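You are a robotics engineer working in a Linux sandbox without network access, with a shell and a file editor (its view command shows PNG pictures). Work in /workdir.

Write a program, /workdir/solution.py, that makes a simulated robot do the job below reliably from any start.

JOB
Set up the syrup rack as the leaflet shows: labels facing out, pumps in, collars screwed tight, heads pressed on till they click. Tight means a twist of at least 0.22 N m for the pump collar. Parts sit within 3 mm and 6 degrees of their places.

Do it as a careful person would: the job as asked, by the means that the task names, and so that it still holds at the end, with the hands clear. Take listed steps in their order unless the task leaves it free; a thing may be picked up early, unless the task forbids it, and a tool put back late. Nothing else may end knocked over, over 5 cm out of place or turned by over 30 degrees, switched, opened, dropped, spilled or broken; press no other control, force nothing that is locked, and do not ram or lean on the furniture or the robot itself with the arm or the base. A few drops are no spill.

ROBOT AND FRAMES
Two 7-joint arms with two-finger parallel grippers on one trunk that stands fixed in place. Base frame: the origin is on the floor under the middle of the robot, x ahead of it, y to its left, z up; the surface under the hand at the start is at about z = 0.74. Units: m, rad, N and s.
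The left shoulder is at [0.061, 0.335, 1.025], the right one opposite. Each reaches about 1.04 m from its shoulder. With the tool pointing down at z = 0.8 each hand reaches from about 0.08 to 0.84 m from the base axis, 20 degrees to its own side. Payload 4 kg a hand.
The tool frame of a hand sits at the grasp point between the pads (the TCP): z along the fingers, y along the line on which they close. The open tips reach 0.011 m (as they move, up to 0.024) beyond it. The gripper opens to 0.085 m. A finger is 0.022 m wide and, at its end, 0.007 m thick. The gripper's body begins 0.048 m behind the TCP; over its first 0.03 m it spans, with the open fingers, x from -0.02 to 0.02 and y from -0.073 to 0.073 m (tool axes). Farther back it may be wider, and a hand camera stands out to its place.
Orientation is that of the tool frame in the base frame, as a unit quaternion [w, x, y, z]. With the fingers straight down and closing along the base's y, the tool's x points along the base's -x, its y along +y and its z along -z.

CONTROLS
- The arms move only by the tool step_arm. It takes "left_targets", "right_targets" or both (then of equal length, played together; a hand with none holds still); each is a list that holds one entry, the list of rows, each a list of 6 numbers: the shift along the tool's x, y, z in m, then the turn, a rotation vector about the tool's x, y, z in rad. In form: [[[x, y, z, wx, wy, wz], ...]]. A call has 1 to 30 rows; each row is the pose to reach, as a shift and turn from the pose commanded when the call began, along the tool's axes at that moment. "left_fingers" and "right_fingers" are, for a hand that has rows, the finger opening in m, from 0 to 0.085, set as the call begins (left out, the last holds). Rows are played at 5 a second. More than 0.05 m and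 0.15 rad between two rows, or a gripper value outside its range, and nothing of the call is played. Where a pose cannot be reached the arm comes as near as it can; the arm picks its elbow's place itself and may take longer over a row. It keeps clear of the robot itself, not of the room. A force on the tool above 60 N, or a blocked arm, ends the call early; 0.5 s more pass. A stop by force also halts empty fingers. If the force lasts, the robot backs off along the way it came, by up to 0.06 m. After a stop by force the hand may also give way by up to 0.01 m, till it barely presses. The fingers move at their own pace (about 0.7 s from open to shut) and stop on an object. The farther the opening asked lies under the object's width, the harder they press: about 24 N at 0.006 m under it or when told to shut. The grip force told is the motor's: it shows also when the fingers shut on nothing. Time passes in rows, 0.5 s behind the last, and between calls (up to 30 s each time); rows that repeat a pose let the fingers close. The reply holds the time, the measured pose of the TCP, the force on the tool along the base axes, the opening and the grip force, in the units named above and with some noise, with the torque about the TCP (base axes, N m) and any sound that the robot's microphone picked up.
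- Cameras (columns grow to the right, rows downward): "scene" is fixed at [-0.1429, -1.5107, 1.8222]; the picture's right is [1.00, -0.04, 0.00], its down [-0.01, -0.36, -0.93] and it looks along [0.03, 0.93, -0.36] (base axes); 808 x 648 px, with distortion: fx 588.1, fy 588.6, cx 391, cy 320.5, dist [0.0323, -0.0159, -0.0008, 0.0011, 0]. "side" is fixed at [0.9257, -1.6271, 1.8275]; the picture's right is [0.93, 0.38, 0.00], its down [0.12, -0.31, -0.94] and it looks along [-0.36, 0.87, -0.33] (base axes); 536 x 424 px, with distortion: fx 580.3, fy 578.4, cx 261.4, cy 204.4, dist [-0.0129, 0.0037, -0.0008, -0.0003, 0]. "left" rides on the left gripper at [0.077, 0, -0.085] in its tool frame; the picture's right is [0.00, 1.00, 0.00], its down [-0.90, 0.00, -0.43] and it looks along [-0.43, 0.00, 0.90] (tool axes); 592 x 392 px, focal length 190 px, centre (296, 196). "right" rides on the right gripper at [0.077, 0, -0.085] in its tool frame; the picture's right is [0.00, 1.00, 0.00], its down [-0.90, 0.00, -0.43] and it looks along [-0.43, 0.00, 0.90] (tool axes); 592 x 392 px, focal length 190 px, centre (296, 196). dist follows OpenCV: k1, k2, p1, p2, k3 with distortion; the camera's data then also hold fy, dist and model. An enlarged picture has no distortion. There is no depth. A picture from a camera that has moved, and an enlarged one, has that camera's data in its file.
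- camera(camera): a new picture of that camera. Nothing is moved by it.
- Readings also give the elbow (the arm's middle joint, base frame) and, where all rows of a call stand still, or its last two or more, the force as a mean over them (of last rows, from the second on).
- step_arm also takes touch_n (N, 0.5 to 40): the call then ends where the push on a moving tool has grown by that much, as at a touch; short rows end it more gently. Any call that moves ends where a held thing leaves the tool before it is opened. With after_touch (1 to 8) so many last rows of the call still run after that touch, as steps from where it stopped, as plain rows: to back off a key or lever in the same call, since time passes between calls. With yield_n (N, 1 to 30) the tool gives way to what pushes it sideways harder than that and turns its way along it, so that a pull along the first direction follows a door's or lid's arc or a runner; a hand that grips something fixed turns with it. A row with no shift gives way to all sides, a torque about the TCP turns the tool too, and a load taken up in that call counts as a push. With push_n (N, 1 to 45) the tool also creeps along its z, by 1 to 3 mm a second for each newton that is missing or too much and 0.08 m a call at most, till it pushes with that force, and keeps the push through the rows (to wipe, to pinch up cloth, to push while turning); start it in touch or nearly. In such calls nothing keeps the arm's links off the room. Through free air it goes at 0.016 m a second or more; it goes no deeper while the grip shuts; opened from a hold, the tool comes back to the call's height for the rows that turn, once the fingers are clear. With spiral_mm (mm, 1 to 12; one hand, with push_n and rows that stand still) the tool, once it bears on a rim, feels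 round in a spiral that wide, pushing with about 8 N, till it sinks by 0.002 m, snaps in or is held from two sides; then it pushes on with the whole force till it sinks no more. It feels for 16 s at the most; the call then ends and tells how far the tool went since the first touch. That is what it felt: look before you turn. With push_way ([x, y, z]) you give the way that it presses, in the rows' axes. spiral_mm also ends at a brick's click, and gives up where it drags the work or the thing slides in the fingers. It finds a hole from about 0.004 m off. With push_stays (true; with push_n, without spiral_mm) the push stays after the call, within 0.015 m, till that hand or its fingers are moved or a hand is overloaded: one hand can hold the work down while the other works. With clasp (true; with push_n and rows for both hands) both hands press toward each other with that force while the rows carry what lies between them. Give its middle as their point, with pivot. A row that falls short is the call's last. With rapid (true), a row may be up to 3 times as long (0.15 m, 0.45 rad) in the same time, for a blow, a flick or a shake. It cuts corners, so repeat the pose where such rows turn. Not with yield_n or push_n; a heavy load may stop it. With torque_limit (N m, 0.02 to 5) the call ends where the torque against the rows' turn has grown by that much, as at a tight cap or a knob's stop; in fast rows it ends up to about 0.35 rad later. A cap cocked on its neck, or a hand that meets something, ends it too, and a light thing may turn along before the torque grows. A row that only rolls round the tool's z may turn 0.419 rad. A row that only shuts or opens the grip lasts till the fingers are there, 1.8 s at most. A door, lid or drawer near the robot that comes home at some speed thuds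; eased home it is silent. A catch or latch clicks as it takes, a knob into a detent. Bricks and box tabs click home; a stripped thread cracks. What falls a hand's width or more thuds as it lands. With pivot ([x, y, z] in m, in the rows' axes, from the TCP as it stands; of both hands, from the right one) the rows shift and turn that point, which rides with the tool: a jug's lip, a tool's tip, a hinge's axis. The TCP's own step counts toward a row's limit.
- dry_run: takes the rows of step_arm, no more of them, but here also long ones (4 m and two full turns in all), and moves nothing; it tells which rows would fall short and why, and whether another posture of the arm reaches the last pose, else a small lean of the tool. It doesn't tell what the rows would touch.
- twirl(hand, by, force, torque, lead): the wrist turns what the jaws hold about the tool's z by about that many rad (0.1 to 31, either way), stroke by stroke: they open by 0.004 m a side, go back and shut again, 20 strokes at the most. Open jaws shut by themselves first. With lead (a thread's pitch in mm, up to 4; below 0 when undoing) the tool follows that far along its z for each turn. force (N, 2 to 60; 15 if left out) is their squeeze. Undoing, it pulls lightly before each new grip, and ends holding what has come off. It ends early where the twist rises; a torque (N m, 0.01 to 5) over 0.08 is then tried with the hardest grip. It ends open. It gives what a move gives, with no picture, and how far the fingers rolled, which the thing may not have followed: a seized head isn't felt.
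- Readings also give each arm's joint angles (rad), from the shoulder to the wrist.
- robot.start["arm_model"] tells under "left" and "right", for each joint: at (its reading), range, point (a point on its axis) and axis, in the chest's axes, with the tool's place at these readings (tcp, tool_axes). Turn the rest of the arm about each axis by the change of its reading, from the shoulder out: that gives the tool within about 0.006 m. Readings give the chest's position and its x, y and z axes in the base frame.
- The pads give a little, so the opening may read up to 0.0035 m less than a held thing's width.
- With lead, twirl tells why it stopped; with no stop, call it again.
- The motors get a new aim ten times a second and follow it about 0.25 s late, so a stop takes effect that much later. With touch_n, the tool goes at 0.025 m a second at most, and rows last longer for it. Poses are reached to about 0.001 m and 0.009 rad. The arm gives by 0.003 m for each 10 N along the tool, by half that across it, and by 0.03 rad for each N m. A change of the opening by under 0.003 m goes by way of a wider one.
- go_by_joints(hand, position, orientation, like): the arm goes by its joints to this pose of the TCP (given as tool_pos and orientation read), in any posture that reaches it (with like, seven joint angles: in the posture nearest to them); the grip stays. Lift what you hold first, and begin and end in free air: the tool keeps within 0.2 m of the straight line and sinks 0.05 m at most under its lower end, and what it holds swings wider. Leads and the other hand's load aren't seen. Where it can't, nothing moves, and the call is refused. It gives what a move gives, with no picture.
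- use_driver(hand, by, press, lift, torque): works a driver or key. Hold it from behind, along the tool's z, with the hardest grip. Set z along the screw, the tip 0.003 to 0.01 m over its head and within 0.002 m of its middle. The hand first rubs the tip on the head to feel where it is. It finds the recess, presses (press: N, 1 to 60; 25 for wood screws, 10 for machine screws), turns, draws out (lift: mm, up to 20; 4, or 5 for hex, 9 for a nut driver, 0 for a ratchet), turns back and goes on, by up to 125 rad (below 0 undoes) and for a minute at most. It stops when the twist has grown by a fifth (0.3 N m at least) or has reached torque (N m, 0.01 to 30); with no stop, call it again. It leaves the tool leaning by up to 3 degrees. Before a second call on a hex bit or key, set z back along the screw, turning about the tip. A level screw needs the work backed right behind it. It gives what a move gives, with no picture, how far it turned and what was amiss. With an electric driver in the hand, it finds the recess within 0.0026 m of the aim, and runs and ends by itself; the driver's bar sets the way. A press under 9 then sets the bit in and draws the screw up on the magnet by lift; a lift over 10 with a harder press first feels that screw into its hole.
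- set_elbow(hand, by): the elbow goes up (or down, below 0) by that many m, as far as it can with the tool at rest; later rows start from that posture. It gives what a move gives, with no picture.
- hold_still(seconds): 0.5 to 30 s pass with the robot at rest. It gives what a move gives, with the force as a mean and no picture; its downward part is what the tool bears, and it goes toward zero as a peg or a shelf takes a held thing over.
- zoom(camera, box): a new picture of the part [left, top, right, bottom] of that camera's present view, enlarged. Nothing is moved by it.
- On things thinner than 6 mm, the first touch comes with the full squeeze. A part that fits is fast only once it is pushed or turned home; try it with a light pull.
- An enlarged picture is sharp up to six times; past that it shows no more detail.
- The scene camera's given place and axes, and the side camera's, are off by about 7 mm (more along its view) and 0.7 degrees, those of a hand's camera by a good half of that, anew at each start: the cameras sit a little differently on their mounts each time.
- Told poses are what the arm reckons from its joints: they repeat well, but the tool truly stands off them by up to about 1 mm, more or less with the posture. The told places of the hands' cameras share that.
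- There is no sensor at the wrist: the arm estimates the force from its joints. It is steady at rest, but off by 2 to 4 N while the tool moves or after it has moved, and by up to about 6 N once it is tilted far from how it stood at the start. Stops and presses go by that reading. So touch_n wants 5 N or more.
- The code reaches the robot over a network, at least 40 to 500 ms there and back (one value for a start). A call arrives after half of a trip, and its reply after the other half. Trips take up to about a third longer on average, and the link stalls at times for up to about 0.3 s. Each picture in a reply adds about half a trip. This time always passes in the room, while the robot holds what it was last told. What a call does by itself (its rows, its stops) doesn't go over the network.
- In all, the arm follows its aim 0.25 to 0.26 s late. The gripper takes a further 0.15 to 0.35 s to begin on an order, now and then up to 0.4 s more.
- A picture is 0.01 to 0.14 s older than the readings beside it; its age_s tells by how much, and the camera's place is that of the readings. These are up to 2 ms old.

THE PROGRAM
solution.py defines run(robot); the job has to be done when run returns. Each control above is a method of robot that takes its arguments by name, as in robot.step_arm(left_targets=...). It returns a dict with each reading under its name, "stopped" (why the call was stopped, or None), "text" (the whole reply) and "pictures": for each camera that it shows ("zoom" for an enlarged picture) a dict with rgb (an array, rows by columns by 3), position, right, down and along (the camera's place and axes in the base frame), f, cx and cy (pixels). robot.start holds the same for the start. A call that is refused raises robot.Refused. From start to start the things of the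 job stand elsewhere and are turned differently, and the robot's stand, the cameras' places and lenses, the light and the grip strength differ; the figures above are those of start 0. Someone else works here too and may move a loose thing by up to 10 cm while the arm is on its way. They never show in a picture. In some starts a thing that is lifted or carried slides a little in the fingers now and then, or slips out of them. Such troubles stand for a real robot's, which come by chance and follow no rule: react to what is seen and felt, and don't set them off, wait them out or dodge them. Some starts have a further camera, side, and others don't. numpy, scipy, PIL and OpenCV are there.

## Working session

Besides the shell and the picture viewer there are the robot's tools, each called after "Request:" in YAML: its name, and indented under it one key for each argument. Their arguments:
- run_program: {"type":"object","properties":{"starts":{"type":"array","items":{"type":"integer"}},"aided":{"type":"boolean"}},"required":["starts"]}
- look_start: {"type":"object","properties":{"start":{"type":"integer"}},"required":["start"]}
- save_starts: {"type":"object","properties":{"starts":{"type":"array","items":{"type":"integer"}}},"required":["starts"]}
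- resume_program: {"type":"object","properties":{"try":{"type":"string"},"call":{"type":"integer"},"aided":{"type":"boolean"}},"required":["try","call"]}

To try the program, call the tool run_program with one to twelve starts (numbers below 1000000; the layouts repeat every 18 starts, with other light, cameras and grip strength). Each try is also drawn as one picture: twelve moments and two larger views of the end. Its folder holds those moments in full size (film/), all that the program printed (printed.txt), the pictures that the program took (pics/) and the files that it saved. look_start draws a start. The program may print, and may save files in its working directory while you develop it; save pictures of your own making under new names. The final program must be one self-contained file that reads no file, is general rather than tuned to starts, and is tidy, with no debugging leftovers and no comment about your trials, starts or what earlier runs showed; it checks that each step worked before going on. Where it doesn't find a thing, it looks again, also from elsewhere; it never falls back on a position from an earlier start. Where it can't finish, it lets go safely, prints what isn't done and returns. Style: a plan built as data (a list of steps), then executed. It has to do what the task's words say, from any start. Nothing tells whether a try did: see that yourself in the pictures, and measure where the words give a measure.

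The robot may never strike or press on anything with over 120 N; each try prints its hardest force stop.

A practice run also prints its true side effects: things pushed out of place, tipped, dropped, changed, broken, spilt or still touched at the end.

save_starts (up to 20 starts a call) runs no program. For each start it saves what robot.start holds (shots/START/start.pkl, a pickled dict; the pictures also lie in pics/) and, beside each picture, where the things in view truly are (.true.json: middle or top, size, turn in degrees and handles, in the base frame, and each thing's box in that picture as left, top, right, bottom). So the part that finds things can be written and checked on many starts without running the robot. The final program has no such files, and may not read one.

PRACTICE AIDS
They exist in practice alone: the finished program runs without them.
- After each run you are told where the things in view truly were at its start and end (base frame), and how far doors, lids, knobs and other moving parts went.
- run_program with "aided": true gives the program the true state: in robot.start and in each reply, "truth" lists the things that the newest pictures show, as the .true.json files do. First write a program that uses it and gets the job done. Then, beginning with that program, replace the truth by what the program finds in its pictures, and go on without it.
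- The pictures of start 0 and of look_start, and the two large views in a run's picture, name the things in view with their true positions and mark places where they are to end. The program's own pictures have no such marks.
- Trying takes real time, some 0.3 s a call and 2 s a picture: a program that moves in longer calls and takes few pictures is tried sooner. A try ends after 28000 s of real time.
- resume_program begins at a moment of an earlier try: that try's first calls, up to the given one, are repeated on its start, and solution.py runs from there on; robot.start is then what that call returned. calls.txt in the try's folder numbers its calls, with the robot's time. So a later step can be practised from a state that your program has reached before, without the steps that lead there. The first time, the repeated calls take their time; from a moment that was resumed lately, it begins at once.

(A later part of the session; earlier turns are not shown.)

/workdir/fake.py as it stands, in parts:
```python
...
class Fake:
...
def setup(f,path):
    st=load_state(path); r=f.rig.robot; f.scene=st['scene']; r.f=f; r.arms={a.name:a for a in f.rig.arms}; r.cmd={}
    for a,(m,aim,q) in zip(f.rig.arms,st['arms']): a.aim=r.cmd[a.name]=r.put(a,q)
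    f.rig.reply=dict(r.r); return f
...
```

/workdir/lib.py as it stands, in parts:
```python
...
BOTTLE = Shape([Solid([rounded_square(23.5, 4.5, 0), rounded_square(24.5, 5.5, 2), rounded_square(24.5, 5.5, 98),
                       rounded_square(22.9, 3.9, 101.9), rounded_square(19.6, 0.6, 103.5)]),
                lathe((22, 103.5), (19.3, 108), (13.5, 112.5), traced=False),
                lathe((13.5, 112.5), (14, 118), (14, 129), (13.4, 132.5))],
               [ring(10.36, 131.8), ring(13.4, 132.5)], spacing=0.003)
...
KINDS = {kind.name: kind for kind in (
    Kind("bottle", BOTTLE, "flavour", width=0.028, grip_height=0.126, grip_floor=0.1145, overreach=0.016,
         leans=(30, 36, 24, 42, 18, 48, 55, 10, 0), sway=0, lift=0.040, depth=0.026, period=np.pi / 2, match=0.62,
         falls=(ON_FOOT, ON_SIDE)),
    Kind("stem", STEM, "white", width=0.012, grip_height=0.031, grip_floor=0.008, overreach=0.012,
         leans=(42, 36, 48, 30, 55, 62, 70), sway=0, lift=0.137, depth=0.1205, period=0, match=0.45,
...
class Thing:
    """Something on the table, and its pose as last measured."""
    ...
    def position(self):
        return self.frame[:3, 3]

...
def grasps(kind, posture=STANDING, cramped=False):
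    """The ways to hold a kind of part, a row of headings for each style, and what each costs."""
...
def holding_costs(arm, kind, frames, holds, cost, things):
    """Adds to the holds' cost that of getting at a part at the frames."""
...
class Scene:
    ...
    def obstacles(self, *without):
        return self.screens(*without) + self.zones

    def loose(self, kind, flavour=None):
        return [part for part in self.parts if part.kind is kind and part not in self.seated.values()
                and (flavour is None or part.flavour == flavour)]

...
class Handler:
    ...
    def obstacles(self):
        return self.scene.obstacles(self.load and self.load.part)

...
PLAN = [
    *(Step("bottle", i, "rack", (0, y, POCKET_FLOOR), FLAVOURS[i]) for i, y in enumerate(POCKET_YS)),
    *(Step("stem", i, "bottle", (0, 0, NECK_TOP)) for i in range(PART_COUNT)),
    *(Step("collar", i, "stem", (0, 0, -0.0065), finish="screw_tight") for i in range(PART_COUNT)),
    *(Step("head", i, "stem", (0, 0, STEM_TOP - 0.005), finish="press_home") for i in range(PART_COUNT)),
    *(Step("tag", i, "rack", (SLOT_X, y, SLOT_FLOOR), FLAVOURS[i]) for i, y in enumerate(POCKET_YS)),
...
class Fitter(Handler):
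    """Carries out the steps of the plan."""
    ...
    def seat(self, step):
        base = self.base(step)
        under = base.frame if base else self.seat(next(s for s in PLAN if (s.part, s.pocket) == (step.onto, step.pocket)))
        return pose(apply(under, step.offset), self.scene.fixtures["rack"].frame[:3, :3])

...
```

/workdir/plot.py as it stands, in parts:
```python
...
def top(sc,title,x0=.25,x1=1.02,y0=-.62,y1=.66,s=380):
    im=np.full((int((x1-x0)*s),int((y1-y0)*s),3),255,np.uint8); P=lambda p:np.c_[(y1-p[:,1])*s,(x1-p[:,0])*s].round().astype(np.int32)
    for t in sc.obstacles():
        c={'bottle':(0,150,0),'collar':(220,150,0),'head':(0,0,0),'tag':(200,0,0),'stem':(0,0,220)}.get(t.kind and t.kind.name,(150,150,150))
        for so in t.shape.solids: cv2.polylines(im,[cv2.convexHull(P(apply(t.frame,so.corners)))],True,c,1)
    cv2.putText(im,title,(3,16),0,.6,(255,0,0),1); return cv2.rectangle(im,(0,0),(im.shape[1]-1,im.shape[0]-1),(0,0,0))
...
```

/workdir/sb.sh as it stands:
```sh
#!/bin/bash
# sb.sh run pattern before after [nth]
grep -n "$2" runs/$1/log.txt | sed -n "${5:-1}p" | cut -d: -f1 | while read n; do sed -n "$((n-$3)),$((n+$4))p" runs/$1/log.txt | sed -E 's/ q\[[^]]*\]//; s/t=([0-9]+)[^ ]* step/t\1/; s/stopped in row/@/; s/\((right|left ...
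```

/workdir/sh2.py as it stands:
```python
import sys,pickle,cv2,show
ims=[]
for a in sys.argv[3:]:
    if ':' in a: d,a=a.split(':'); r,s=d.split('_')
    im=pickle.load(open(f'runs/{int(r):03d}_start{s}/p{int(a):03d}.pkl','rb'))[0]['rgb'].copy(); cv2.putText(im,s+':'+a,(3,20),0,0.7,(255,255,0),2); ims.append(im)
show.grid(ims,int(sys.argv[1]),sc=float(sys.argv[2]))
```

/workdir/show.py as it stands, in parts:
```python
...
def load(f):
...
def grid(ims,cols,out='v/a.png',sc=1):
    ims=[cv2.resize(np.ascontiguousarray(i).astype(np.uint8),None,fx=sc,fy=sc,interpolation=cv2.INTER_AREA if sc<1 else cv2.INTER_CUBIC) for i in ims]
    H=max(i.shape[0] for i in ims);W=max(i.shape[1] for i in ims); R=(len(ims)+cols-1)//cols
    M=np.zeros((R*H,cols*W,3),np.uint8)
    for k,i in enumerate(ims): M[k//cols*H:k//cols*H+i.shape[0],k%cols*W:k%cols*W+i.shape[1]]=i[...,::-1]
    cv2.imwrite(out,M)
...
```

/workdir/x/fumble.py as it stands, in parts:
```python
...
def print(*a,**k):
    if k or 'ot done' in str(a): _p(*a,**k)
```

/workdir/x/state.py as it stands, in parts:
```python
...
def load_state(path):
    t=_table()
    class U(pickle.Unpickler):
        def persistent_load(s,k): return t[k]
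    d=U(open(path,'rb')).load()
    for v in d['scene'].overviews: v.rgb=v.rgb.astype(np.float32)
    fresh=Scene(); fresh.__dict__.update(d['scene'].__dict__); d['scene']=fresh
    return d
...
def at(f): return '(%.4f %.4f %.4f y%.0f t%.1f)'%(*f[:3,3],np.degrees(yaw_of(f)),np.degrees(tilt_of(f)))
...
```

```bash
cd /workdir; cat x/dbg.py x/spyrun.py x/state.py
```

```text
import pickle,time
np.set_printoptions(precision=4,suppress=True,linewidth=160)
CAP=85
class Spy:
    """logs every call and saves every picture"""
    def __init__(s,robot): s.r=robot; s.start=robot.start; s.Refused=robot.Refused; s.n=0; s.rig=None; s.truth=robot.start.get('truth'); s.f=open('log.txt','w'); s.t0=time.time()
    def note(s,*a): print('   ',*a,file=s.f,flush=True)
    def __getattr__(s,name):
        def call(**k):
            if time.time()-s.t0>CAP*60: s.note('CAPPED'); print('Not done: capped'); raise KeyboardInterrupt
            r=getattr(s.r,name)(**k); s.n+=1
            if r.get('truth'): s.truth=r['truth']
            if name in('camera','zoom'):
                p=list(r['pictures'].values())[0]; a=[a for a in s.rig.arms if a.name==k['camera']] if s.rig else None
                if a: pickle.dump((p,a[0].mount,a[0].gap,r.get('truth'),a[0].gains),open('p%03d.pkl'%s.n,'wb'))
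                print(s.n,name,k['camera'],round(p['f']/189.6,1),file=s.f,flush=True)
            elif 'clock' in r:
                hs=[h for h in('left','right') if h+'_targets' in k or k.get('hand')==h] or ['left','right']
                o={a:(len(b[0]) if 'targets' in a else np.round(b,4).tolist() if not isinstance(b,(str,bool)) else b) for a,b in k.items()}
                ex=[l for l in r['text'].split('\n') if not l.startswith(('left_','right_','chest','clock')) and 'joints allow' not in l]
                print(s.n,'t=%.1f/%d/%d'%(r['clock'],time.time()-s.t0,time.process_time()),name[:4],' '.join(f'{a.replace("left_","L").replace("right_","R").replace("targets","")}={b}' for a,b in o.items()),'|',*[f"{r[h+'_tool_pos']} F{r[h+'_ft_force']} T{r[h+'_torque']} g{r[h+'_finger_gap']}/{r[h+'_grasp_force']} q{np.round(r[h+'_joint angles'],1).tolist()}".replace(', ',',') for h in hs],*[e.replace('the force on the tool changed by as much as was asked; the commanded pose now lies on the row\'s line, as far along as the tool got','TOUCH') for e in ex],file=s.f,flush=True)
            return r
        return call
def T(x,y,z,az,t): return pose([x,y,z],leaning(np.radians(az),np.radians(t)))
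def d6(a,b): return np.r_[(a-b)[:3,3]*1e3,np.degrees(turn_of(a[:3,:3]@b[:3,:3].T))].round(2)
_run=run
def run(robot):
    spy=Spy(robot); N=spy.note; st=load_state(RESUME) if RESUME else None
    if st: spy.n=st['calls']; spy.start=dict(spy.start,pictures=st['pictures'])
    def hook(cls,name,fn):
        old=getattr(cls,name); setattr(cls,name,lambda *a,**k:fn(old,*a,**k))
    def bearings(old,f):
        spy.rig=f.rig
        if st:
            f.scene=st['scene']
            for a,(m,aim,_) in zip(f.rig.arms,st['arms']): a.mount,a.aim=m,aim
            for a,g in zip(f.rig.arms,st.get('gains',[])): a.gains=g
        else: old(f)
        N('SCENE',*[nm(t)+at(t.frame)+(str(t.label_votes) if t.label_votes is not None else '') for t in f.scene.screens()])
    def carry(old,f,step):
        i=PLAN.index(step)
        if st and i<int(RESUME[-6:-4]) and not hasattr(f,'_going'): return True
        f._going=True
        dump_state(f,'s%02d.pkl'%i,spy.n); N('STEP',i,step,'call',spy.n)
        if i>=STOP: raise KeyboardInterrupt
        return old(f,step)
    def take(old,f,leg,*a): N('LEG',leg_text(leg)); return old(f,leg,*a)
    def setback(old,s,*a): N('SETBACK',*a); return old(s,*a)
    def logged(old,*a,**k):
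        del fits[:]; r=old(*a,**k); N(old.__name__,r,*fits[-3:]); return r
    fits=[]; _fit=fit
    def fit2(shape,guess,*a,**k):
        r=_fit(shape,guess,*a,**k); fits.append('%s %.2f %s'%(nm(Thing(shape,guess)),r[1],d6(r[0],guess).round(1).tolist())); return r
    globals()['fit']=fit2
    hook(Handler,'get_bearings',bearings); hook(Fitter,'carry_out',carry); hook(Handler,'approach',take); hook(Setback,'__init__',setback)
    for c,n in((Handler,'remeasure'),(Handler,'measure_load'),(Scene,'find_fixture'),(Scene,'read_label')): hook(c,n,logged)
    def added(old,sc,p): N('ADD',nm(p)+at(p.frame)) if sc.upset else 0; return old(sc,p)
    def examine(old,f,k,fl,p): N('EXAMINE',k.name,fl,p.round(3)); return old(f,k,fl,p)
    hook(Scene,'add',added); hook(Handler,'examine',examine)
    try: _run(spy)
    except KeyboardInterrupt: pass
import pickle,io,copy
def _table():
    t={k:v for k,v in globals().items() if isinstance(v,(Shape,type))}; t.update({'K_'+k:v for k,v in KINDS.items()}); return t
def dump_state(f,path,calls=0):
    names={id(v):k for k,v in _table().items()}
    class P(pickle.Pickler):
        def persistent_id(s,o): return names.get(id(o))
    sc=copy.copy(f.scene); sc.overviews=[]
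    for v in f.scene.overviews:
        v=copy.copy(v); v.__dict__.pop('slopes',None); v.__dict__.pop('ground',None); v.rgb=v.rgb.round().astype(np.uint8); sc.overviews.append(v)
    P(open(path,'wb')).dump(dict(scene=sc,arms=[(a.mount,a.aim,a.joints) for a in f.rig.arms],calls=calls,gains=[a.gains for a in f.rig.arms],pictures={k:f.rig.robot.start['pictures'][k] for k in('left','right')}))
def load_state(path):
    t=_table()
    class U(pickle.Unpickler):
        def persistent_load(s,k): return t[k]
    d=U(open(path,'rb')).load()
    for v in d['scene'].overviews: v.rgb=v.rgb.astype(np.float32)
    fresh=Scene(); fresh.__dict__.update(d['scene'].__dict__); d['scene']=fresh
    return d
def nm(t): return (t.flavour[:3]+'.' if t.flavour else '')+next((k.lower() for k,v in _table().items() if v is t.shape),'?')
def at(f): return '(%.4f %.4f %.4f y%.0f t%.1f)'%(*f[:3,3],np.degrees(yaw_of(f)),np.degrees(tilt_of(f)))
def leg_text(l):
    if not l: return 'None'
    h=lambda t:np.degrees(np.arctan2(t[1,0],t[0,0]))
    return '%s %s cost %.1f lean %.0f take %.0f put %.0f %s'%(nm(l.part),l.arm.name[0],l.cost,np.degrees(lean_of(l.hold)),h(l.part.frame@l.hold),h(l.target@l.hold),'' if l.act=='seat' else 'sway %.0f '%np.degrees(np.arcsin((l.part.frame@l.hold)[2,1]))+l.act.upper()+at(l.part.frame)+at(l.target))
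```

```bash
cd /workdir && cat tw.py; python3 tw.py 'runs/021_*'; ./sb.sh 021_start69 "does not come tight" 32 2 1 | cut -c1-190
```

```text
import glob,re,sys,numpy as np
np.set_printoptions(precision=2,suppress=True,linewidth=200)
for d in sorted(glob.glob(sys.argv[1])):
    L=open(d+'/log.txt').read().split('\n'); step=None; out={}
    P=[]
    for l in L:
        if 'STEP' in l: step=int(l.split()[1])
        m=re.search(r' step (.*?) \| \[(.*?)\] F\[(.*?)\] T\[(.*?)\] g([\d.]+)/([\d.]+)',l)
        if m and step in(8,9,10,11): P.append((step,m[1],eval(m[4])[2],float(m[5]),float(m[6]),l))
    for i,p in enumerate(P):
        if 'fingers=0.0' == p[1][-11:] and i+9<len(P) and all(re.fullmatch('[LR]=4',q[1]) for q in P[i+1:i+10]):
            idle=np.array([q[2] for q in P[i-5:i-1]]); tw=np.array([q[2] for q in P[i+1:i+10]]); g=np.array([q[3] for q in P[i+1:i+10]])
            x=tw-np.interp(range(10),range(0,10,3),idle)[1:]
            out.setdefault(p[0],[]).append('%.2f/%.2f/%d'%(tw.mean()-idle.mean(),np.convolve(x,[.5,.5],'valid').max(),round(np.ptp(g)/.00036))); F=p[4]
    print(d[-2:],F,' | '.join(' '.join(v) for v in out.values()))
60 31.7 0.48/0.57/3 | 0.56/0.86/3 | 0.35/0.42/2 | 0.38/0.58/3
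61 29.3 0.18/0.29/0 0.26/0.45/4 | 0.46/0.73/4 | 0.37/0.44/4 | -0.02/0.10/0 0.50/0.67/3
62 37.2 0.31/0.52/2 | 0.41/0.51/3 | 0.33/0.50/3 | 0.50/0.67/3
63 40.7 0.39/0.58/3 | 0.40/0.58/3 | 0.38/0.53/2 | 0.50/0.62/3
64 19.4 0.22/0.34/1 0.25/0.34/1 0.23/0.31/1 0.24/0.43/1 0.32/0.42/1 0.19/0.31/2 | 0.23/0.40/3 | 0.31/0.45/3 | 0.14/0.18/3 0.15/0.22/3
65 42.0 0.41/0.59/3 | 0.53/0.75/3 | 0.03/0.10/0 0.48/0.62/3 | 0.36/0.65/3
66 36.0 0.32/0.55/3 | 0.41/0.64/3 | 0.37/0.57/3 | 0.14/0.27/0 0.31/0.48/3
67 43.0 0.13/0.26/0 0.50/0.91/2 | 0.48/0.63/3 | 0.40/0.56/3 | 0.64/0.73/3
68 29.2 0.25/0.39/3 | 0.36/0.52/3 | 0.41/0.72/3 | 0.31/0.46/3
69 20.8 -0.02/0.06/0 0.24/0.33/1 0.16/0.26/1 0.37/0.48/1 0.30/0.39/1 0.24/0.27/1 0.29/0.43/1 0.20/0.31/1 0.28/0.33/1 0.22/0.31/1 0.26/0.36/1 0.30/0.38/1 0.44/0.58/1 0.28/0.35/1 | 0.10/0.21/0 0.25/0.37/3 | 0.31/0.49/2 | 0.22/0.29/1 0.29/0.33/1 0.37/0.45/1 0.26/0.38/1 0.30/0.49/1 0.35/0.42/2
70 41.8 0.61/0.77/3 | 0.58/0.87/3 | 0.01/0.06/0 0.40/0.65/3 | 0.54/0.75/3
71 36.3 0.46/0.57/3 | 0.41/0.59/3 | 0.47/0.66/3 | 0.02/0.28/0 0.37/0.47/1 0.45/0.72/1 0.45/0.60/1 0.52/0.71/1 0.62/0.85/1 0.57/0.74/1 0.51/0.67/2
317 t522 L=6 | [0.7042,0.1837,0.8936] F[0.7,0.2,-1.0] T[0.07,-0.08,-0.02] g0.046/0.1
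318 t523 L=1 Lfingers=0.0 | [0.7041,0.1837,0.895] F[0.5,2.7,2.1] T[0.12,0.01,-0.02] g0.0374/20.5
319 t525 L=4 | [0.705,0.1847,0.8947] F[-0.6,2.6,1.9] T[0.03,-0.12,0.11] g0.0378/20.3
320 t526 L=4 | [0.7046,0.1852,0.8944] F[0.1,2.7,2.4] T[0.15,0.04,0.25] g0.0378/20.3
321 t528 L=4 | [0.7036,0.1853,0.8941] F[-1.1,2.5,3.0] T[0.33,-0.03,0.3] g0.0374/20.7
322 t529 L=4 | [0.7044,0.1856,0.8943] F[-0.7,2.9,2.8] T[0.32,-0.06,0.16] g0.0374/21.0
323 t531 L=4 | [0.7039,0.186,0.8943] F[-2.6,2.8,2.8] T[0.19,0,0.31] g0.0374/20.6
324 t532 L=4 | [0.7051,0.1857,0.8939] F[-0.8,2.6,2.9] T[0.06,0,0.32] g0.0374/20.5
325 t534 L=4 | [0.7052,0.186,0.8937] F[1.8,1.7,2.2] T[0.07,-0.05,0.38] g0.0374/20.5
326 t535 L=4 | [0.7054,0.187,0.8936] F[1.0,0.9,2.8] T[0.23,0.07,0.22] g0.0378/20.4
327 t537 L=4 | [0.7056,0.1872,0.8934] F[2.6,1.4,2.0] T[0.3,0.04,0.17] g0.0378/20.7
328 t538 L=1 Lfingers=0.0465 | [0.7054,0.1854,0.8929] F[0.4,-0.9,0.6] T[0.13,0.07,-0.02] g0.0468/0.0
329 t541 rapid=True L=4 | [0.7057,0.1798,0.8929] F[-0.8,0.4,0.6] T[0,-0.05,0.01] g0.0468/0.0
330 t543 L=1 Lfingers=0.0 | [0.7054,0.1795,0.8938] F[-1.4,1.7,3.1] T[-0.04,-0.19,-0.06] g0.0374/21.2
331 t547 L=17 | [0.7081,0.1883,0.8939] F[-0.4,-2.5,0.4] T[0.15,0.01,0.31] g0.0367/19.6
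332 t549 L=1 Lfingers=0.0465 | [0.7092,0.1883,0.8931] F[1.8,-0.4,1.0] T[0.09,0.19,-0.01] g0.046/0.1
333 t552 rapid=True L=5 | [0.7044,0.1822,0.8944] F[0.9,-0.1,-0.5] T[0.11,-0.04,0] g0.046/0.0
334 t553 L=4 | [0.705,0.183,0.894] F[0,-0.3,0.1] T[0.09,0,-0.02] g0.046/0.0
335 t555 L=5 | [0.7049,0.1841,0.8942] F[0.7,-0.4,-0.5] T[0.2,0.08,0.06] g0.046/0.1
336 t557 L=5 | [0.7051,0.1855,0.894] F[0.6,-1.5,-1.0] T[0.21,-0.03,0.14] g0.046/0.0
337 t558 L=5 | [0.7054,0.1867,0.8937] F[0.6,-1.2,0.1] T[0.34,-0.01,0.01] g0.046/0.1
338 t560 L=6 | [0.7042,0.1841,0.8943] F[-0.1,0.1,-0.9] T[0.15,-0.24,-0.14] g0.046/0.1
339 t562 L=1 Lfingers=0.0 | [0.704,0.1838,0.8949] F[-1.7,1.9,1.6] T[0.25,-0.18,-0.05] g0.0374/20.6
340 t564 L=4 | [0.7044,0.1842,0.8945] F[-0.6,1.8,1.9] T[0.4,-0.18,0.32] g0.0378/20.8
341 t565 L=4 | [0.7046,0.1846,0.8944] F[0.2,1.5,1.9] T[0.28,-0.25,0.25] g0.0378/20.8
342 t567 L=4 | [0.7038,0.1849,0.8942] F[-0.3,0.9,3.3] T[0.46,-0.02,0.38] g0.0374/20.6
343 t568 L=4 | [0.7041,0.1854,0.894] F[-1.1,1.3,3.3] T[0.4,0.18,0.21] g0.0374/20.6
344 t570 L=4 | [0.7045,0.1858,0.8939] F[-1.1,1.1,3.1] T[0.52,0,0.35] g0.0374/20.4
345 t571 L=4 | [0.705,0.1857,0.8937] F[-0.1,1.8,2.8] T[0.15,0.12,0.34] g0.0374/20.9
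346 t573 L=4 | [0.7051,0.1858,0.8936] F[2.2,2.9,2.3] T[0.09,0.09,0.28] g0.0374/20.8
347 t574 L=4 | [0.7052,0.1867,0.8934] F[3.1,2.0,0.7] T[0.25,-0.17,0.23] g0.0378/21.0
348 t576 L=4 | [0.7054,0.1867,0.8934] F[3.0,1.3,0.2] T[0.16,-0.03,0.19] g0.0378/20.9
    SETBACK the collar does not come tight
349 t577 L=1 Lfingers=0.0458 | [0.7053,0.1862,0.8935] F[0.9,-1.1,-0.6] T[0.2,-0.07,-0.03] g0.046/0.0
350 t579 L=3 | [0.7055,0.1862,0.9482] F[0.6,0,-1.3] T[0.02,-0.01,-0.03] g0.046/0.0
```

```bash
cd /workdir && ./sb.sh 021_start66 "does not go in" 75 12 1 | cut -c1-200 | grep -v "zoom" | head -60; ./sb.sh 021_start62 "is askew" 4 12 1 | cut -c1-250
```

```text
156 t191 R=2 | [0.6729,-0.2189,0.9403] F[0.3,1.2,-1.3] T[0.04,-0.19,0.07] g0.0238/0.0
157 t192 touch_n=12 R=5 | [0.6737,-0.219,0.9105] F[-0.5,2.2,-1.8] T[-0.2,-0.3,0.01] g0.0238/0.0
158 t193 R=1 Rfingers=0.0 | [0.6736,-0.219,0.9107] F[0.6,2.6,-1.8] T[-0.16,-0.13,0.02] g0.0119/35.9
    remeasure True stem 0.94 [0.1,-0.5,0,0,0,0]
160 t196 R=9 | [0.6728,-0.2188,1.0478] F[-1.9,1.6,-1.8] T[-0.08,-0.5,-0.22] g0.0119/35.6
161 t199 R=11 | [0.6688,0.0749,1.0553] F[-0.5,2.1,-2.0] T[-0.2,-0.34,0.02] g0.0119/35.3
    measure_load None stem 0.75 [-0.1,0.3,0.1,-0.1,0.2,0]
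    remeasure True bottle 0.99 [-1.1,-1.5,0,0,0,0]
164 t200 R=4 | [0.7024,0.0921,1.0534] F[0.2,1.1,-0.3] T[-0.03,-0.18,0.03] g0.0119/35.3
165 t201 R=2 | [0.7012,0.0917,1.0538] F[0.9,1.4,-0.6] T[-0.03,-0.12,0.07] g0.0119/35.5
166 t202 R=2 | [0.7024,0.0924,1.0524] F[-0.3,2.6,-1.6] T[-0.13,-0.33,-0.03] g0.0119/35.9
167 t208 touch_n=8 R=20 | [0.7026,0.0914,0.9216] F[0,-0.1,6.7] T[0.05,0,0.1] g0.0119/36.1
168 t210 R=1 Rfingers=0.023 | [0.7023,0.0913,0.9214] F[-0.2,1.5,0.5] T[-0.04,-0.05,0.02] g0.0238/0.0
169 t211 R=3 | [0.7023,0.0917,0.9708] F[-0.7,0.8,-2.1] T[-0.03,-0.48,0.07] g0.0238/0.1
170 t212 R=3 | [0.6521,0.0912,0.9707] F[-0.1,3.0,-2.1] T[-0.21,-0.35,-0.18] g0.0238/0.1
    remeasure True stem 0.73 [0.5,-0.3,0,0,0,0] stem 0.74 [0,0,0,0,0,0] stem 0.74 [0,0,0,0,0,0]
    STEP 6 stem of the cherry syrup call 171
    LEG stem l cost 0.9 lean 42 take -40 put -40 
172 t217 R=17 | [0.3615,-0.5708,1.0992] F[-2.1,-0.1,0.9] T[0.16,-0.3,0.14] g0.0238/0.1
173 t221 L=19 Lfingers=0.023 | [0.6043,-0.208,0.9638] F[3.2,0.6,-1.6] T[0.12,0.35,-0.2] g0.0228/0.1
    remeasure True stem 0.83 [0,0.1,0,0,0,0]
175 camera left 1.0
176 t222 L=2 | [0.6041,-0.2073,0.9394] F[3.2,1.0,-1.8] T[-0.21,0.34,-0.07] g0.0228/0.0
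177 t224 touch_n=12 L=5 | [0.6036,-0.2074,0.9095] F[2.1,1.5,-1.9] T[-0.11,0.12,-0.1] g0.0228/0.1
178 t225 L=1 Lfingers=0.0 | [0.6036,-0.2077,0.91] F[0.8,-0.2,-1.6] T[-0.11,0.01,0.06] g0.0119/36.4
    remeasure True stem 0.99 [0.8,0,0,0,0,0]
180 t228 L=9 | [0.6038,-0.2073,1.0461] F[3.5,0.1,-1.9] T[0.04,0.47,-0.08] g0.0119/36.1
181 t230 L=9 | [0.6609,0.0459,1.0545] F[2.7,0.9,-2.2] T[-0.15,0.22,-0.23] g0.0119/35.9
    measure_load None stem 0.23 [-0.2,0,0.3,-0.2,-0.2,0] stem 0.90 [1.2,-1.0,-10.4,-0.6,-0.7,0] stem 0.90 [0,-0.1,-0.8,-0.1,-0.1,0]
    remeasure True bottle 0.97 [-0.5,0.1,0,0,0,-0.4]
184 t231 L=1 | [0.6609,0.046,1.066] F[3.2,1.1,-1.4] T[-0.08,0.44,-0.28] g0.0119/35.6
185 t232 L=4 | [0.7008,0.0118,1.0638] F[2.8,1.1,-2.2] T[-0.12,0.36,-0.14] g0.0119/35.7
186 t233 L=2 | [0.7008,0.0135,1.0643] F[2.8,0.2,-2.7] T[-0.05,0.32,-0.21] g0.0119/36.2
187 t234 L=2 | [0.7012,0.0122,1.0638] F[2.1,0.6,-2.0] T[-0.03,0.27,-0.24] g0.0119/35.6
188 t240 touch_n=8 L=20 | [0.7011,0.012,0.9261] F[2.3,-0.8,-1.2] T[0,0.14,-0.14] g0.0119/35.7
189 t243 L=8 | [0.7004,0.0127,1.0663] F[2.3,-0.5,-3.1] T[0.11,0.05,0.02] g0.0119/35.7
190 t244 L=3 | [0.6506,0.0544,1.0661] F[2.9,-0.5,-2.0] T[0.01,0.1,-0.06] g0.0119/35.6
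    measure_load None stem 0.89 [-0.1,0.2,0.1,0,0,0]
    remeasure True bottle 0.91 [-0.3,0.1,0,0,0,0]
193 t246 L=5 | [0.7004,0.0127,1.063] F[2.2,0.6,-0.9] T[0.03,0.22,-0.09] g0.0119/35.6
194 t247 L=2 | [0.7005,0.0126,1.0645] F[2.2,-0.1,0] T[0.09,0.22,0.03] g0.0119/36.2
195 t253 touch_n=8 L=21 | [0.7003,0.0123,0.9263] F[3.1,-0.1,-1.9] T[0.05,0.28,-0.18] g0.0119/35.8
196 t255 L=8 | [0.6999,0.0127,1.0665] F[2.4,-0.1,-2.5] T[0.11,0.12,-0.06] g0.0119/35.8
197 t256 L=2 | [0.6984,0.0131,1.0634] F[2.6,-0.4,-1.0] T[0.21,0.2,-0.12] g0.0119/35.7
198 t257 L=2 | [0.698,0.0129,1.0641] F[3.0,-0.8,-2.6] T[0.12,0.21,-0.15] g0.0119/35.9
199 t258 L=2 | [0.6977,0.0129,1.064] F[3.3,-0.9,-2.9] T[-0.03,0.22,-0.09] g0.0119/35.5
200 t264 touch_n=8 L=20 | [0.6987,0.0126,0.9264] F[2.3,0.5,-0.3] T[0.14,0.15,-0.01] g0.0119/35.7
201 t266 L=8 | [0.6984,0.0131,1.0665] F[1.2,-2.2,-0.6] T[0.35,0.12,0] g0.0119/36.2
202 t267 L=2 | [0.7024,0.0124,1.0636] F[1.8,-1.0,-2.6] T[0.12,0.09,-0.08] g0.0119/35.8
203 t273 touch_n=8 L=20 | [0.702,0.0124,0.9266] F[3.3,0.9,-0.3] T[0.12,0.49,-0.2] g0.0119/35.6
204 t275 L=8 | [0.7025,0.0123,1.0659] F[2.9,0.7,-1.7] T[-0.11,0.32,-0.32] g0.0119/35.5
205 t276 L=2 | [0.7001,0.0153,1.0636] F[2.2,0.1,-2.0] T[-0.02,0.14,0.03] g0.0119/35.9
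206 t282 touch_n=8 L=20 | [0.7005,0.0153,0.9262] F[3.6,0,-0.8] T[0.07,0.48,-0.33] g0.0119/35.6
207 t284 L=8 | [0.7004,0.0149,1.0663] F[2.8,-0.2,-0.8] T[0.15,0.2,-0.2] g0.0119/35.9
208 t285 L=2 | [0.7004,0.0108,1.0641] F[1.1,0.6,-1.1] T[-0.05,0.12,-0.04] g0.0119/36.4
209 t292 touch_n=8 L=20 | [0.7003,0.0102,0.9261] F[3.3,1.6,-1.3] T[0.01,0.52,-0.18] g0.0119/35.8
210 t294 L=8 | [0.6999,0.0108,1.0661] F[1.7,1.0,-1.6] T[-0.11,0.1,-0.2] g0.0119/35.9
211 t295 L=4 | [0.6396,0.0642,1.0654] F[2.4,0.3,-0.9] T[-0.17,0.28,-0.16] g0.0119/35.7
    measure_load None stem 0.75 [-0.1,-0.2,0,-0.3,-0.4,0]
    remeasure True bottle 0.89 [-1.0,1.0,0,0,0,-0.3]
735 t1237 R=11 | [0.3616,-0.5709,1.0962] F[-0.5,0.7,-0.9] T[-0.16,0.17,0.05] g0.0407/0.2
736 t1241 L=19 Lfingers=0.055 | [0.4715,-0.1598,0.8392] F[-1.9,0.4,-3.0] T[0.08,-0.32,-0.06] g0.0552/0.0
737 zoom left 3.2
    remeasure True tag 0.54 [-3.9,1.2,0,0,0,0] tag 0.54 [0,0,0,0,0,0] tag 0.54 [0,0,0,0,0,0]
    SETBACK the tag is askew
    LEG car.tag r cost 7.7 lean 43 take -180 put -0 
738 t1246 L=19 | [0.3596,0.5704,1.1013] F[-0.8,0.7,-0.8] T[-0.07,-0.15,-0.22] g0.0552/0.1
739 t1252 R=28 Rfingers=0.055 | [0.4812,-0.1595,0.8376] F[-1.5,-1.5,0] T[0.08,-0.18,-0.08] g0.0547/0.0
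740 zoom right 3.3
    remeasure True tag 0.93 [0.4,-1.0,0,0,0,-0.1]
741 camera right 1.0
742 t1254 R=2 | [0.4846,-0.1591,0.8165] F[-0.7,0.5,0.7] T[-0.2,-0.17,0.03] g0.0547/0.1
743 t1255 touch_n=12 R=5 | [0.4842,-0.1596,0.7863] F[-1.2,-2.2,0.2] T[0.08,-0.14,-0.05] g0.0547/0.1
744 t1257 R=1 Rfingers=0.0 | [0.4844,-0.1595,0.7868] F[-1.2,-2.0,0.1] T[0.08,-0.14,-0.06] g0.0439/37.6
745 zoom right 2.8
    remeasure True tag 0.97 [0.2,0.4,0,0,0,0.1]
746 t1259 R=3 | [0.4846,-0.1594,0.817] F[1.0,-1.6,-0.5] T[0.16,0.16,-0.03] g0.0439/38.1
```

```bash
cd /workdir && ls shots | tr '\n' ' '; ls shots/0 shots/0/pics; python3 - <<'E'
import json,glob
for s in range(18):
    seen={}
    for f in glob.glob(f'shots/{s}/pics/*.true.json'):
        d=json.load(open(f))
        d=d if isinstance(d,list) else d.get('things',d)
        for t in (d if isinstance(d,list) else [dict(v,name=k) for k,v in d.items()]):
            if 'tag' in t.get('name',''): seen[t['name']]=t.get('turn',t.get('turn_deg'))
    print(s,seen)
E
python3 sh2.py 3 0.7 21_62:737 21_62:740 21_62:745
```

```text
0 1 10 11 12 13 14 15 16 17 18 19 2 20 21 22 23 24 25 26 27 28 29 3 30 31 32 33 34 35 36 37 4 5 6 7 8 9 shots/0:
pics
start.pkl

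shots/0/pics:
000_left.json
000_left.png
000_left.true.json
000_right.json
000_right.png
000_right.true.json
000_scene.json
000_scene.png
000_scene.true.json
000_side.json
000_side.png
000_side.true.json
0 {'caramel tag': None, 'banana tag': None, 'cherry tag': None, 'mint tag': None}
1 {'caramel tag': None, 'banana tag': None, 'cherry tag': None, 'mint tag': None}
2 {'caramel tag': None, 'banana tag': None, 'cherry tag': None, 'mint tag': None}
3 {'caramel tag': None, 'banana tag': None, 'cherry tag': None, 'mint tag': None}
4 {'caramel tag': None, 'banana tag': None, 'cherry tag': None, 'mint tag': None}
5 {'caramel tag': None, 'banana tag': None, 'cherry tag': None, 'mint tag': None}
6 {'caramel tag': None, 'banana tag': None, 'cherry tag': None, 'mint tag': None}
7 {'caramel tag': None, 'banana tag': None, 'cherry tag': None, 'mint tag': None}
8 {'caramel tag': None, 'banana tag': None, 'cherry tag': None, 'mint tag': None}
9 {'caramel tag': None, 'banana tag': None, 'cherry tag': None, 'mint tag': None}
10 {'caramel tag': None, 'banana tag': None, 'cherry tag': None, 'mint tag': None}
11 {'caramel tag': None, 'banana tag': None, 'cherry tag': None, 'mint tag': None}
12 {'caramel tag': None, 'banana tag': None, 'cherry tag': None, 'mint tag': None}
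13 {'caramel tag': None, 'banana tag': None, 'cherry tag': None, 'mint tag': None}
14 {'caramel tag': None, 'banana tag': None, 'cherry tag': None, 'mint tag': None}
15 {'caramel tag': None, 'banana tag': None, 'cherry tag': None, 'mint tag': None}
16 {'caramel tag': None, 'banana tag': None, 'cherry tag': None, 'mint tag': None}
17 {'caramel tag': None, 'banana tag': None, 'cherry tag': None, 'mint tag': None}
```

View /workdir/v/a.png

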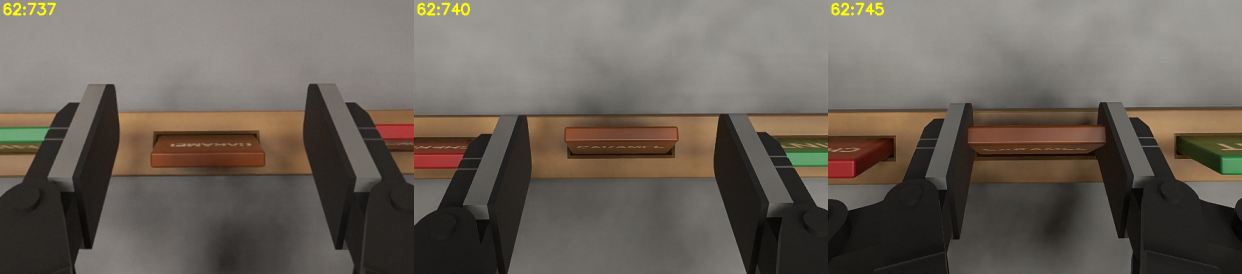

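```bash
cd /workdir && python3 - <<'E'
import json,glob
for s in range(18):
    seen={}
    for f in glob.glob(f'shots/{s}/pics/*.true.json'):
        d=json.load(open(f))
        d=d if isinstance(d,list) else d.get('things',d)
        for t in (d if isinstance(d,list) else [dict(v,name=k) for k,v in d.items()]):
            if 'tag' in t.get('name',''): seen[t['name'][:3]]=[v for k,v in t.items() if 'turn' in k or 'yaw' in k]; last=t
    print(s,seen)
print(last)
E
```

```text
0 {'car': [-90.0], 'ban': [-90.0], 'che': [-90.0], 'min': [-90.0]}
1 {'car': [-90.0], 'ban': [-90.0], 'che': [-90.0], 'min': [-90.0]}
2 {'car': [-90.0], 'ban': [-90.0], 'che': [-90.0], 'min': [-90.0]}
3 {'car': [-90.0], 'ban': [-90.0], 'che': [-90.0], 'min': [-90.0]}
4 {'car': [-90.0], 'ban': [-90.0], 'che': [-90.0], 'min': [-90.0]}
5 {'car': [-90.0], 'ban': [-90.0], 'che': [-90.0], 'min': [-90.0]}
6 {'car': [-90.0], 'ban': [-90.0], 'che': [-90.0], 'min': [-90.0]}
7 {'car': [-90.0], 'ban': [-90.0], 'che': [-90.0], 'min': [-90.0]}
8 {'car': [-90.0], 'ban': [-90.0], 'che': [-90.0], 'min': [-90.0]}
9 {'car': [-90.0], 'ban': [-90.0], 'che': [-90.0], 'min': [-90.0]}
10 {'car': [-90.0], 'ban': [-90.0], 'che': [-90.0], 'min': [-90.0]}
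11 {'car': [-90.0], 'ban': [-90.0], 'che': [-90.0], 'min': [-90.0]}
12 {'car': [-90.0], 'ban': [-90.0], 'che': [-90.0], 'min': [-90.0]}
13 {'car': [-90.0], 'ban': [-90.0], 'che': [-90.0], 'min': [-90.0]}
14 {'car': [-90.0], 'ban': [-90.0], 'che': [-90.0], 'min': [-90.0]}
15 {'car': [-90.0], 'ban': [-90.0], 'che': [-90.0], 'min': [-90.0]}
16 {'car': [-90.0], 'ban': [-90.0], 'che': [-90.0], 'min': [-90.0]}
17 {'car': [-90.0], 'ban': [-90.0], 'che': [-90.0], 'min': [-90.0]}
{'name': 'mint tag', 'centre': [0.485, 0.119, 0.763], 'size': [0.044, 0.006, 0.038], 'yaw': -90.0, 'tilt': 0, 'foot_top_z': [0.744, 0.782], 'box': [212, 153, 239, 160]}
```

```bash
cd /workdir && cp -r src src_ctx7 && cat > t.py <<'E'
exec(open('fake.py').read().split("if __name__")[0])
for n in range(18):
    r=Fake(); f=setup(Fitter(r),'st/%02d.pkl'%n); scene=f.scene
    later = [*scene.fixtures.values(), *scene.zones, *(Thing(BOTTLE, f.seat(s)) for s in PLAN if s.part == "bottle")]
    bare=[*scene.fixtures.values(), *scene.zones]
    for kind in (KINDS['collar'],KINDS['head']):
        for p in scene.loose(kind):
            c=[min(holding_costs(arm, kind, p.frame, *grasps(kind, p.posture, cr), th).min() for arm in f.rig.arms) for th in (scene.obstacles(p),bare,later) for cr in (False,True)]
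            if max(c)>3: print(n,kind.name,at(p.frame),'now %.1f %.1f bare %.1f %.1f later %.1f %.1f'%tuple(c), 'rack',at(scene.fixtures['rack'].frame),'leaf %.3f'%scene.fixtures['leaflet'].position[1],'stand',at(scene.fixtures['stand'].frame))
E
python3 t.py | sed -E 's/([0-9]\.[0-9]{3})[0-9]/\1/g; s/ 0.740 / /g; s/ t0.0//g'; cat plot.py | head -30
```

```text
1 head (0.836 -0.300 y-116) now inf 3.5 bare inf 3.5 later inf 3.5 rack (0.754 0.051 y0) leaf 0.051 stand (0.693 -0.242 y0)
3 collar (0.679 0.250 y-0) now 4.5 1.0 bare 0.3 0.3 later 0.3 0.3 rack (0.757 0.049 y0) leaf 0.049 stand (0.693 -0.245 y-0)
3 head (0.810 -0.206 y-12) now inf inf bare inf inf later inf inf rack (0.757 0.049 y0) leaf 0.049 stand (0.693 -0.245 y-0)
7 head (0.820 -0.221 y37) now 4.2 1.4 bare 4.2 1.4 later 4.2 2.8 rack (0.761 0.001 y-0) leaf 0.022 stand (0.697 -0.295 y-0)
9 collar (0.782 -0.253 y-0) now inf inf bare inf inf later inf inf rack (0.757 0.002 y-0) leaf -0.045 stand (0.693 -0.293 y0)
9 head (0.663 -0.055 y80) now inf 7.6 bare inf 7.6 later inf 7.6 rack (0.757 0.002 y-0) leaf -0.045 stand (0.693 -0.293 y0)
14 head (0.601 -0.235 y85) now 4.9 1.5 bare 4.9 1.5 later 4.9 1.5 rack (0.758 0.051 y-0) leaf 0.051 stand (0.694 -0.244 y-0)
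"""plot.py state.pkl ... : top view of the known things"""
import sys; exec(open('lib.py').read()); exec(open('x/state.py').read()); import show
def top(sc,title,x0=.25,x1=1.02,y0=-.62,y1=.66,s=380):
    im=np.full((int((x1-x0)*s),int((y1-y0)*s),3),255,np.uint8); P=lambda p:np.c_[(y1-p[:,1])*s,(x1-p[:,0])*s].round().astype(np.int32)
    for t in sc.obstacles():
        c={'bottle':(0,150,0),'collar':(220,150,0),'head':(0,0,0),'tag':(200,0,0),'stem':(0,0,220)}.get(t.kind and t.kind.name,(150,150,150))
        for so in t.shape.solids: cv2.polylines(im,[cv2.convexHull(P(apply(t.frame,so.corners)))],True,c,1)
    cv2.putText(im,title,(3,16),0,.6,(255,0,0),1); return cv2.rectangle(im,(0,0),(im.shape[1]-1,im.shape[0]-1),(0,0,0))
if __name__=='__main__': show.grid([top(load_state(f)['scene'],f[5:-4]) for f in sys.argv[1:]],3)
```

```bash
cd /workdir && cat > t.py <<'E'
import sys; sys.argv=['x']
exec(open('plot.py').read().split("if __name__")[0])
show.grid([top(load_state('st/%02d.pkl'%n)['scene'],str(n),.5,1.0,-.5,.15,900) for n in (1,3,9)],2)
E
python3 t.py
```

```text
(no output)
```

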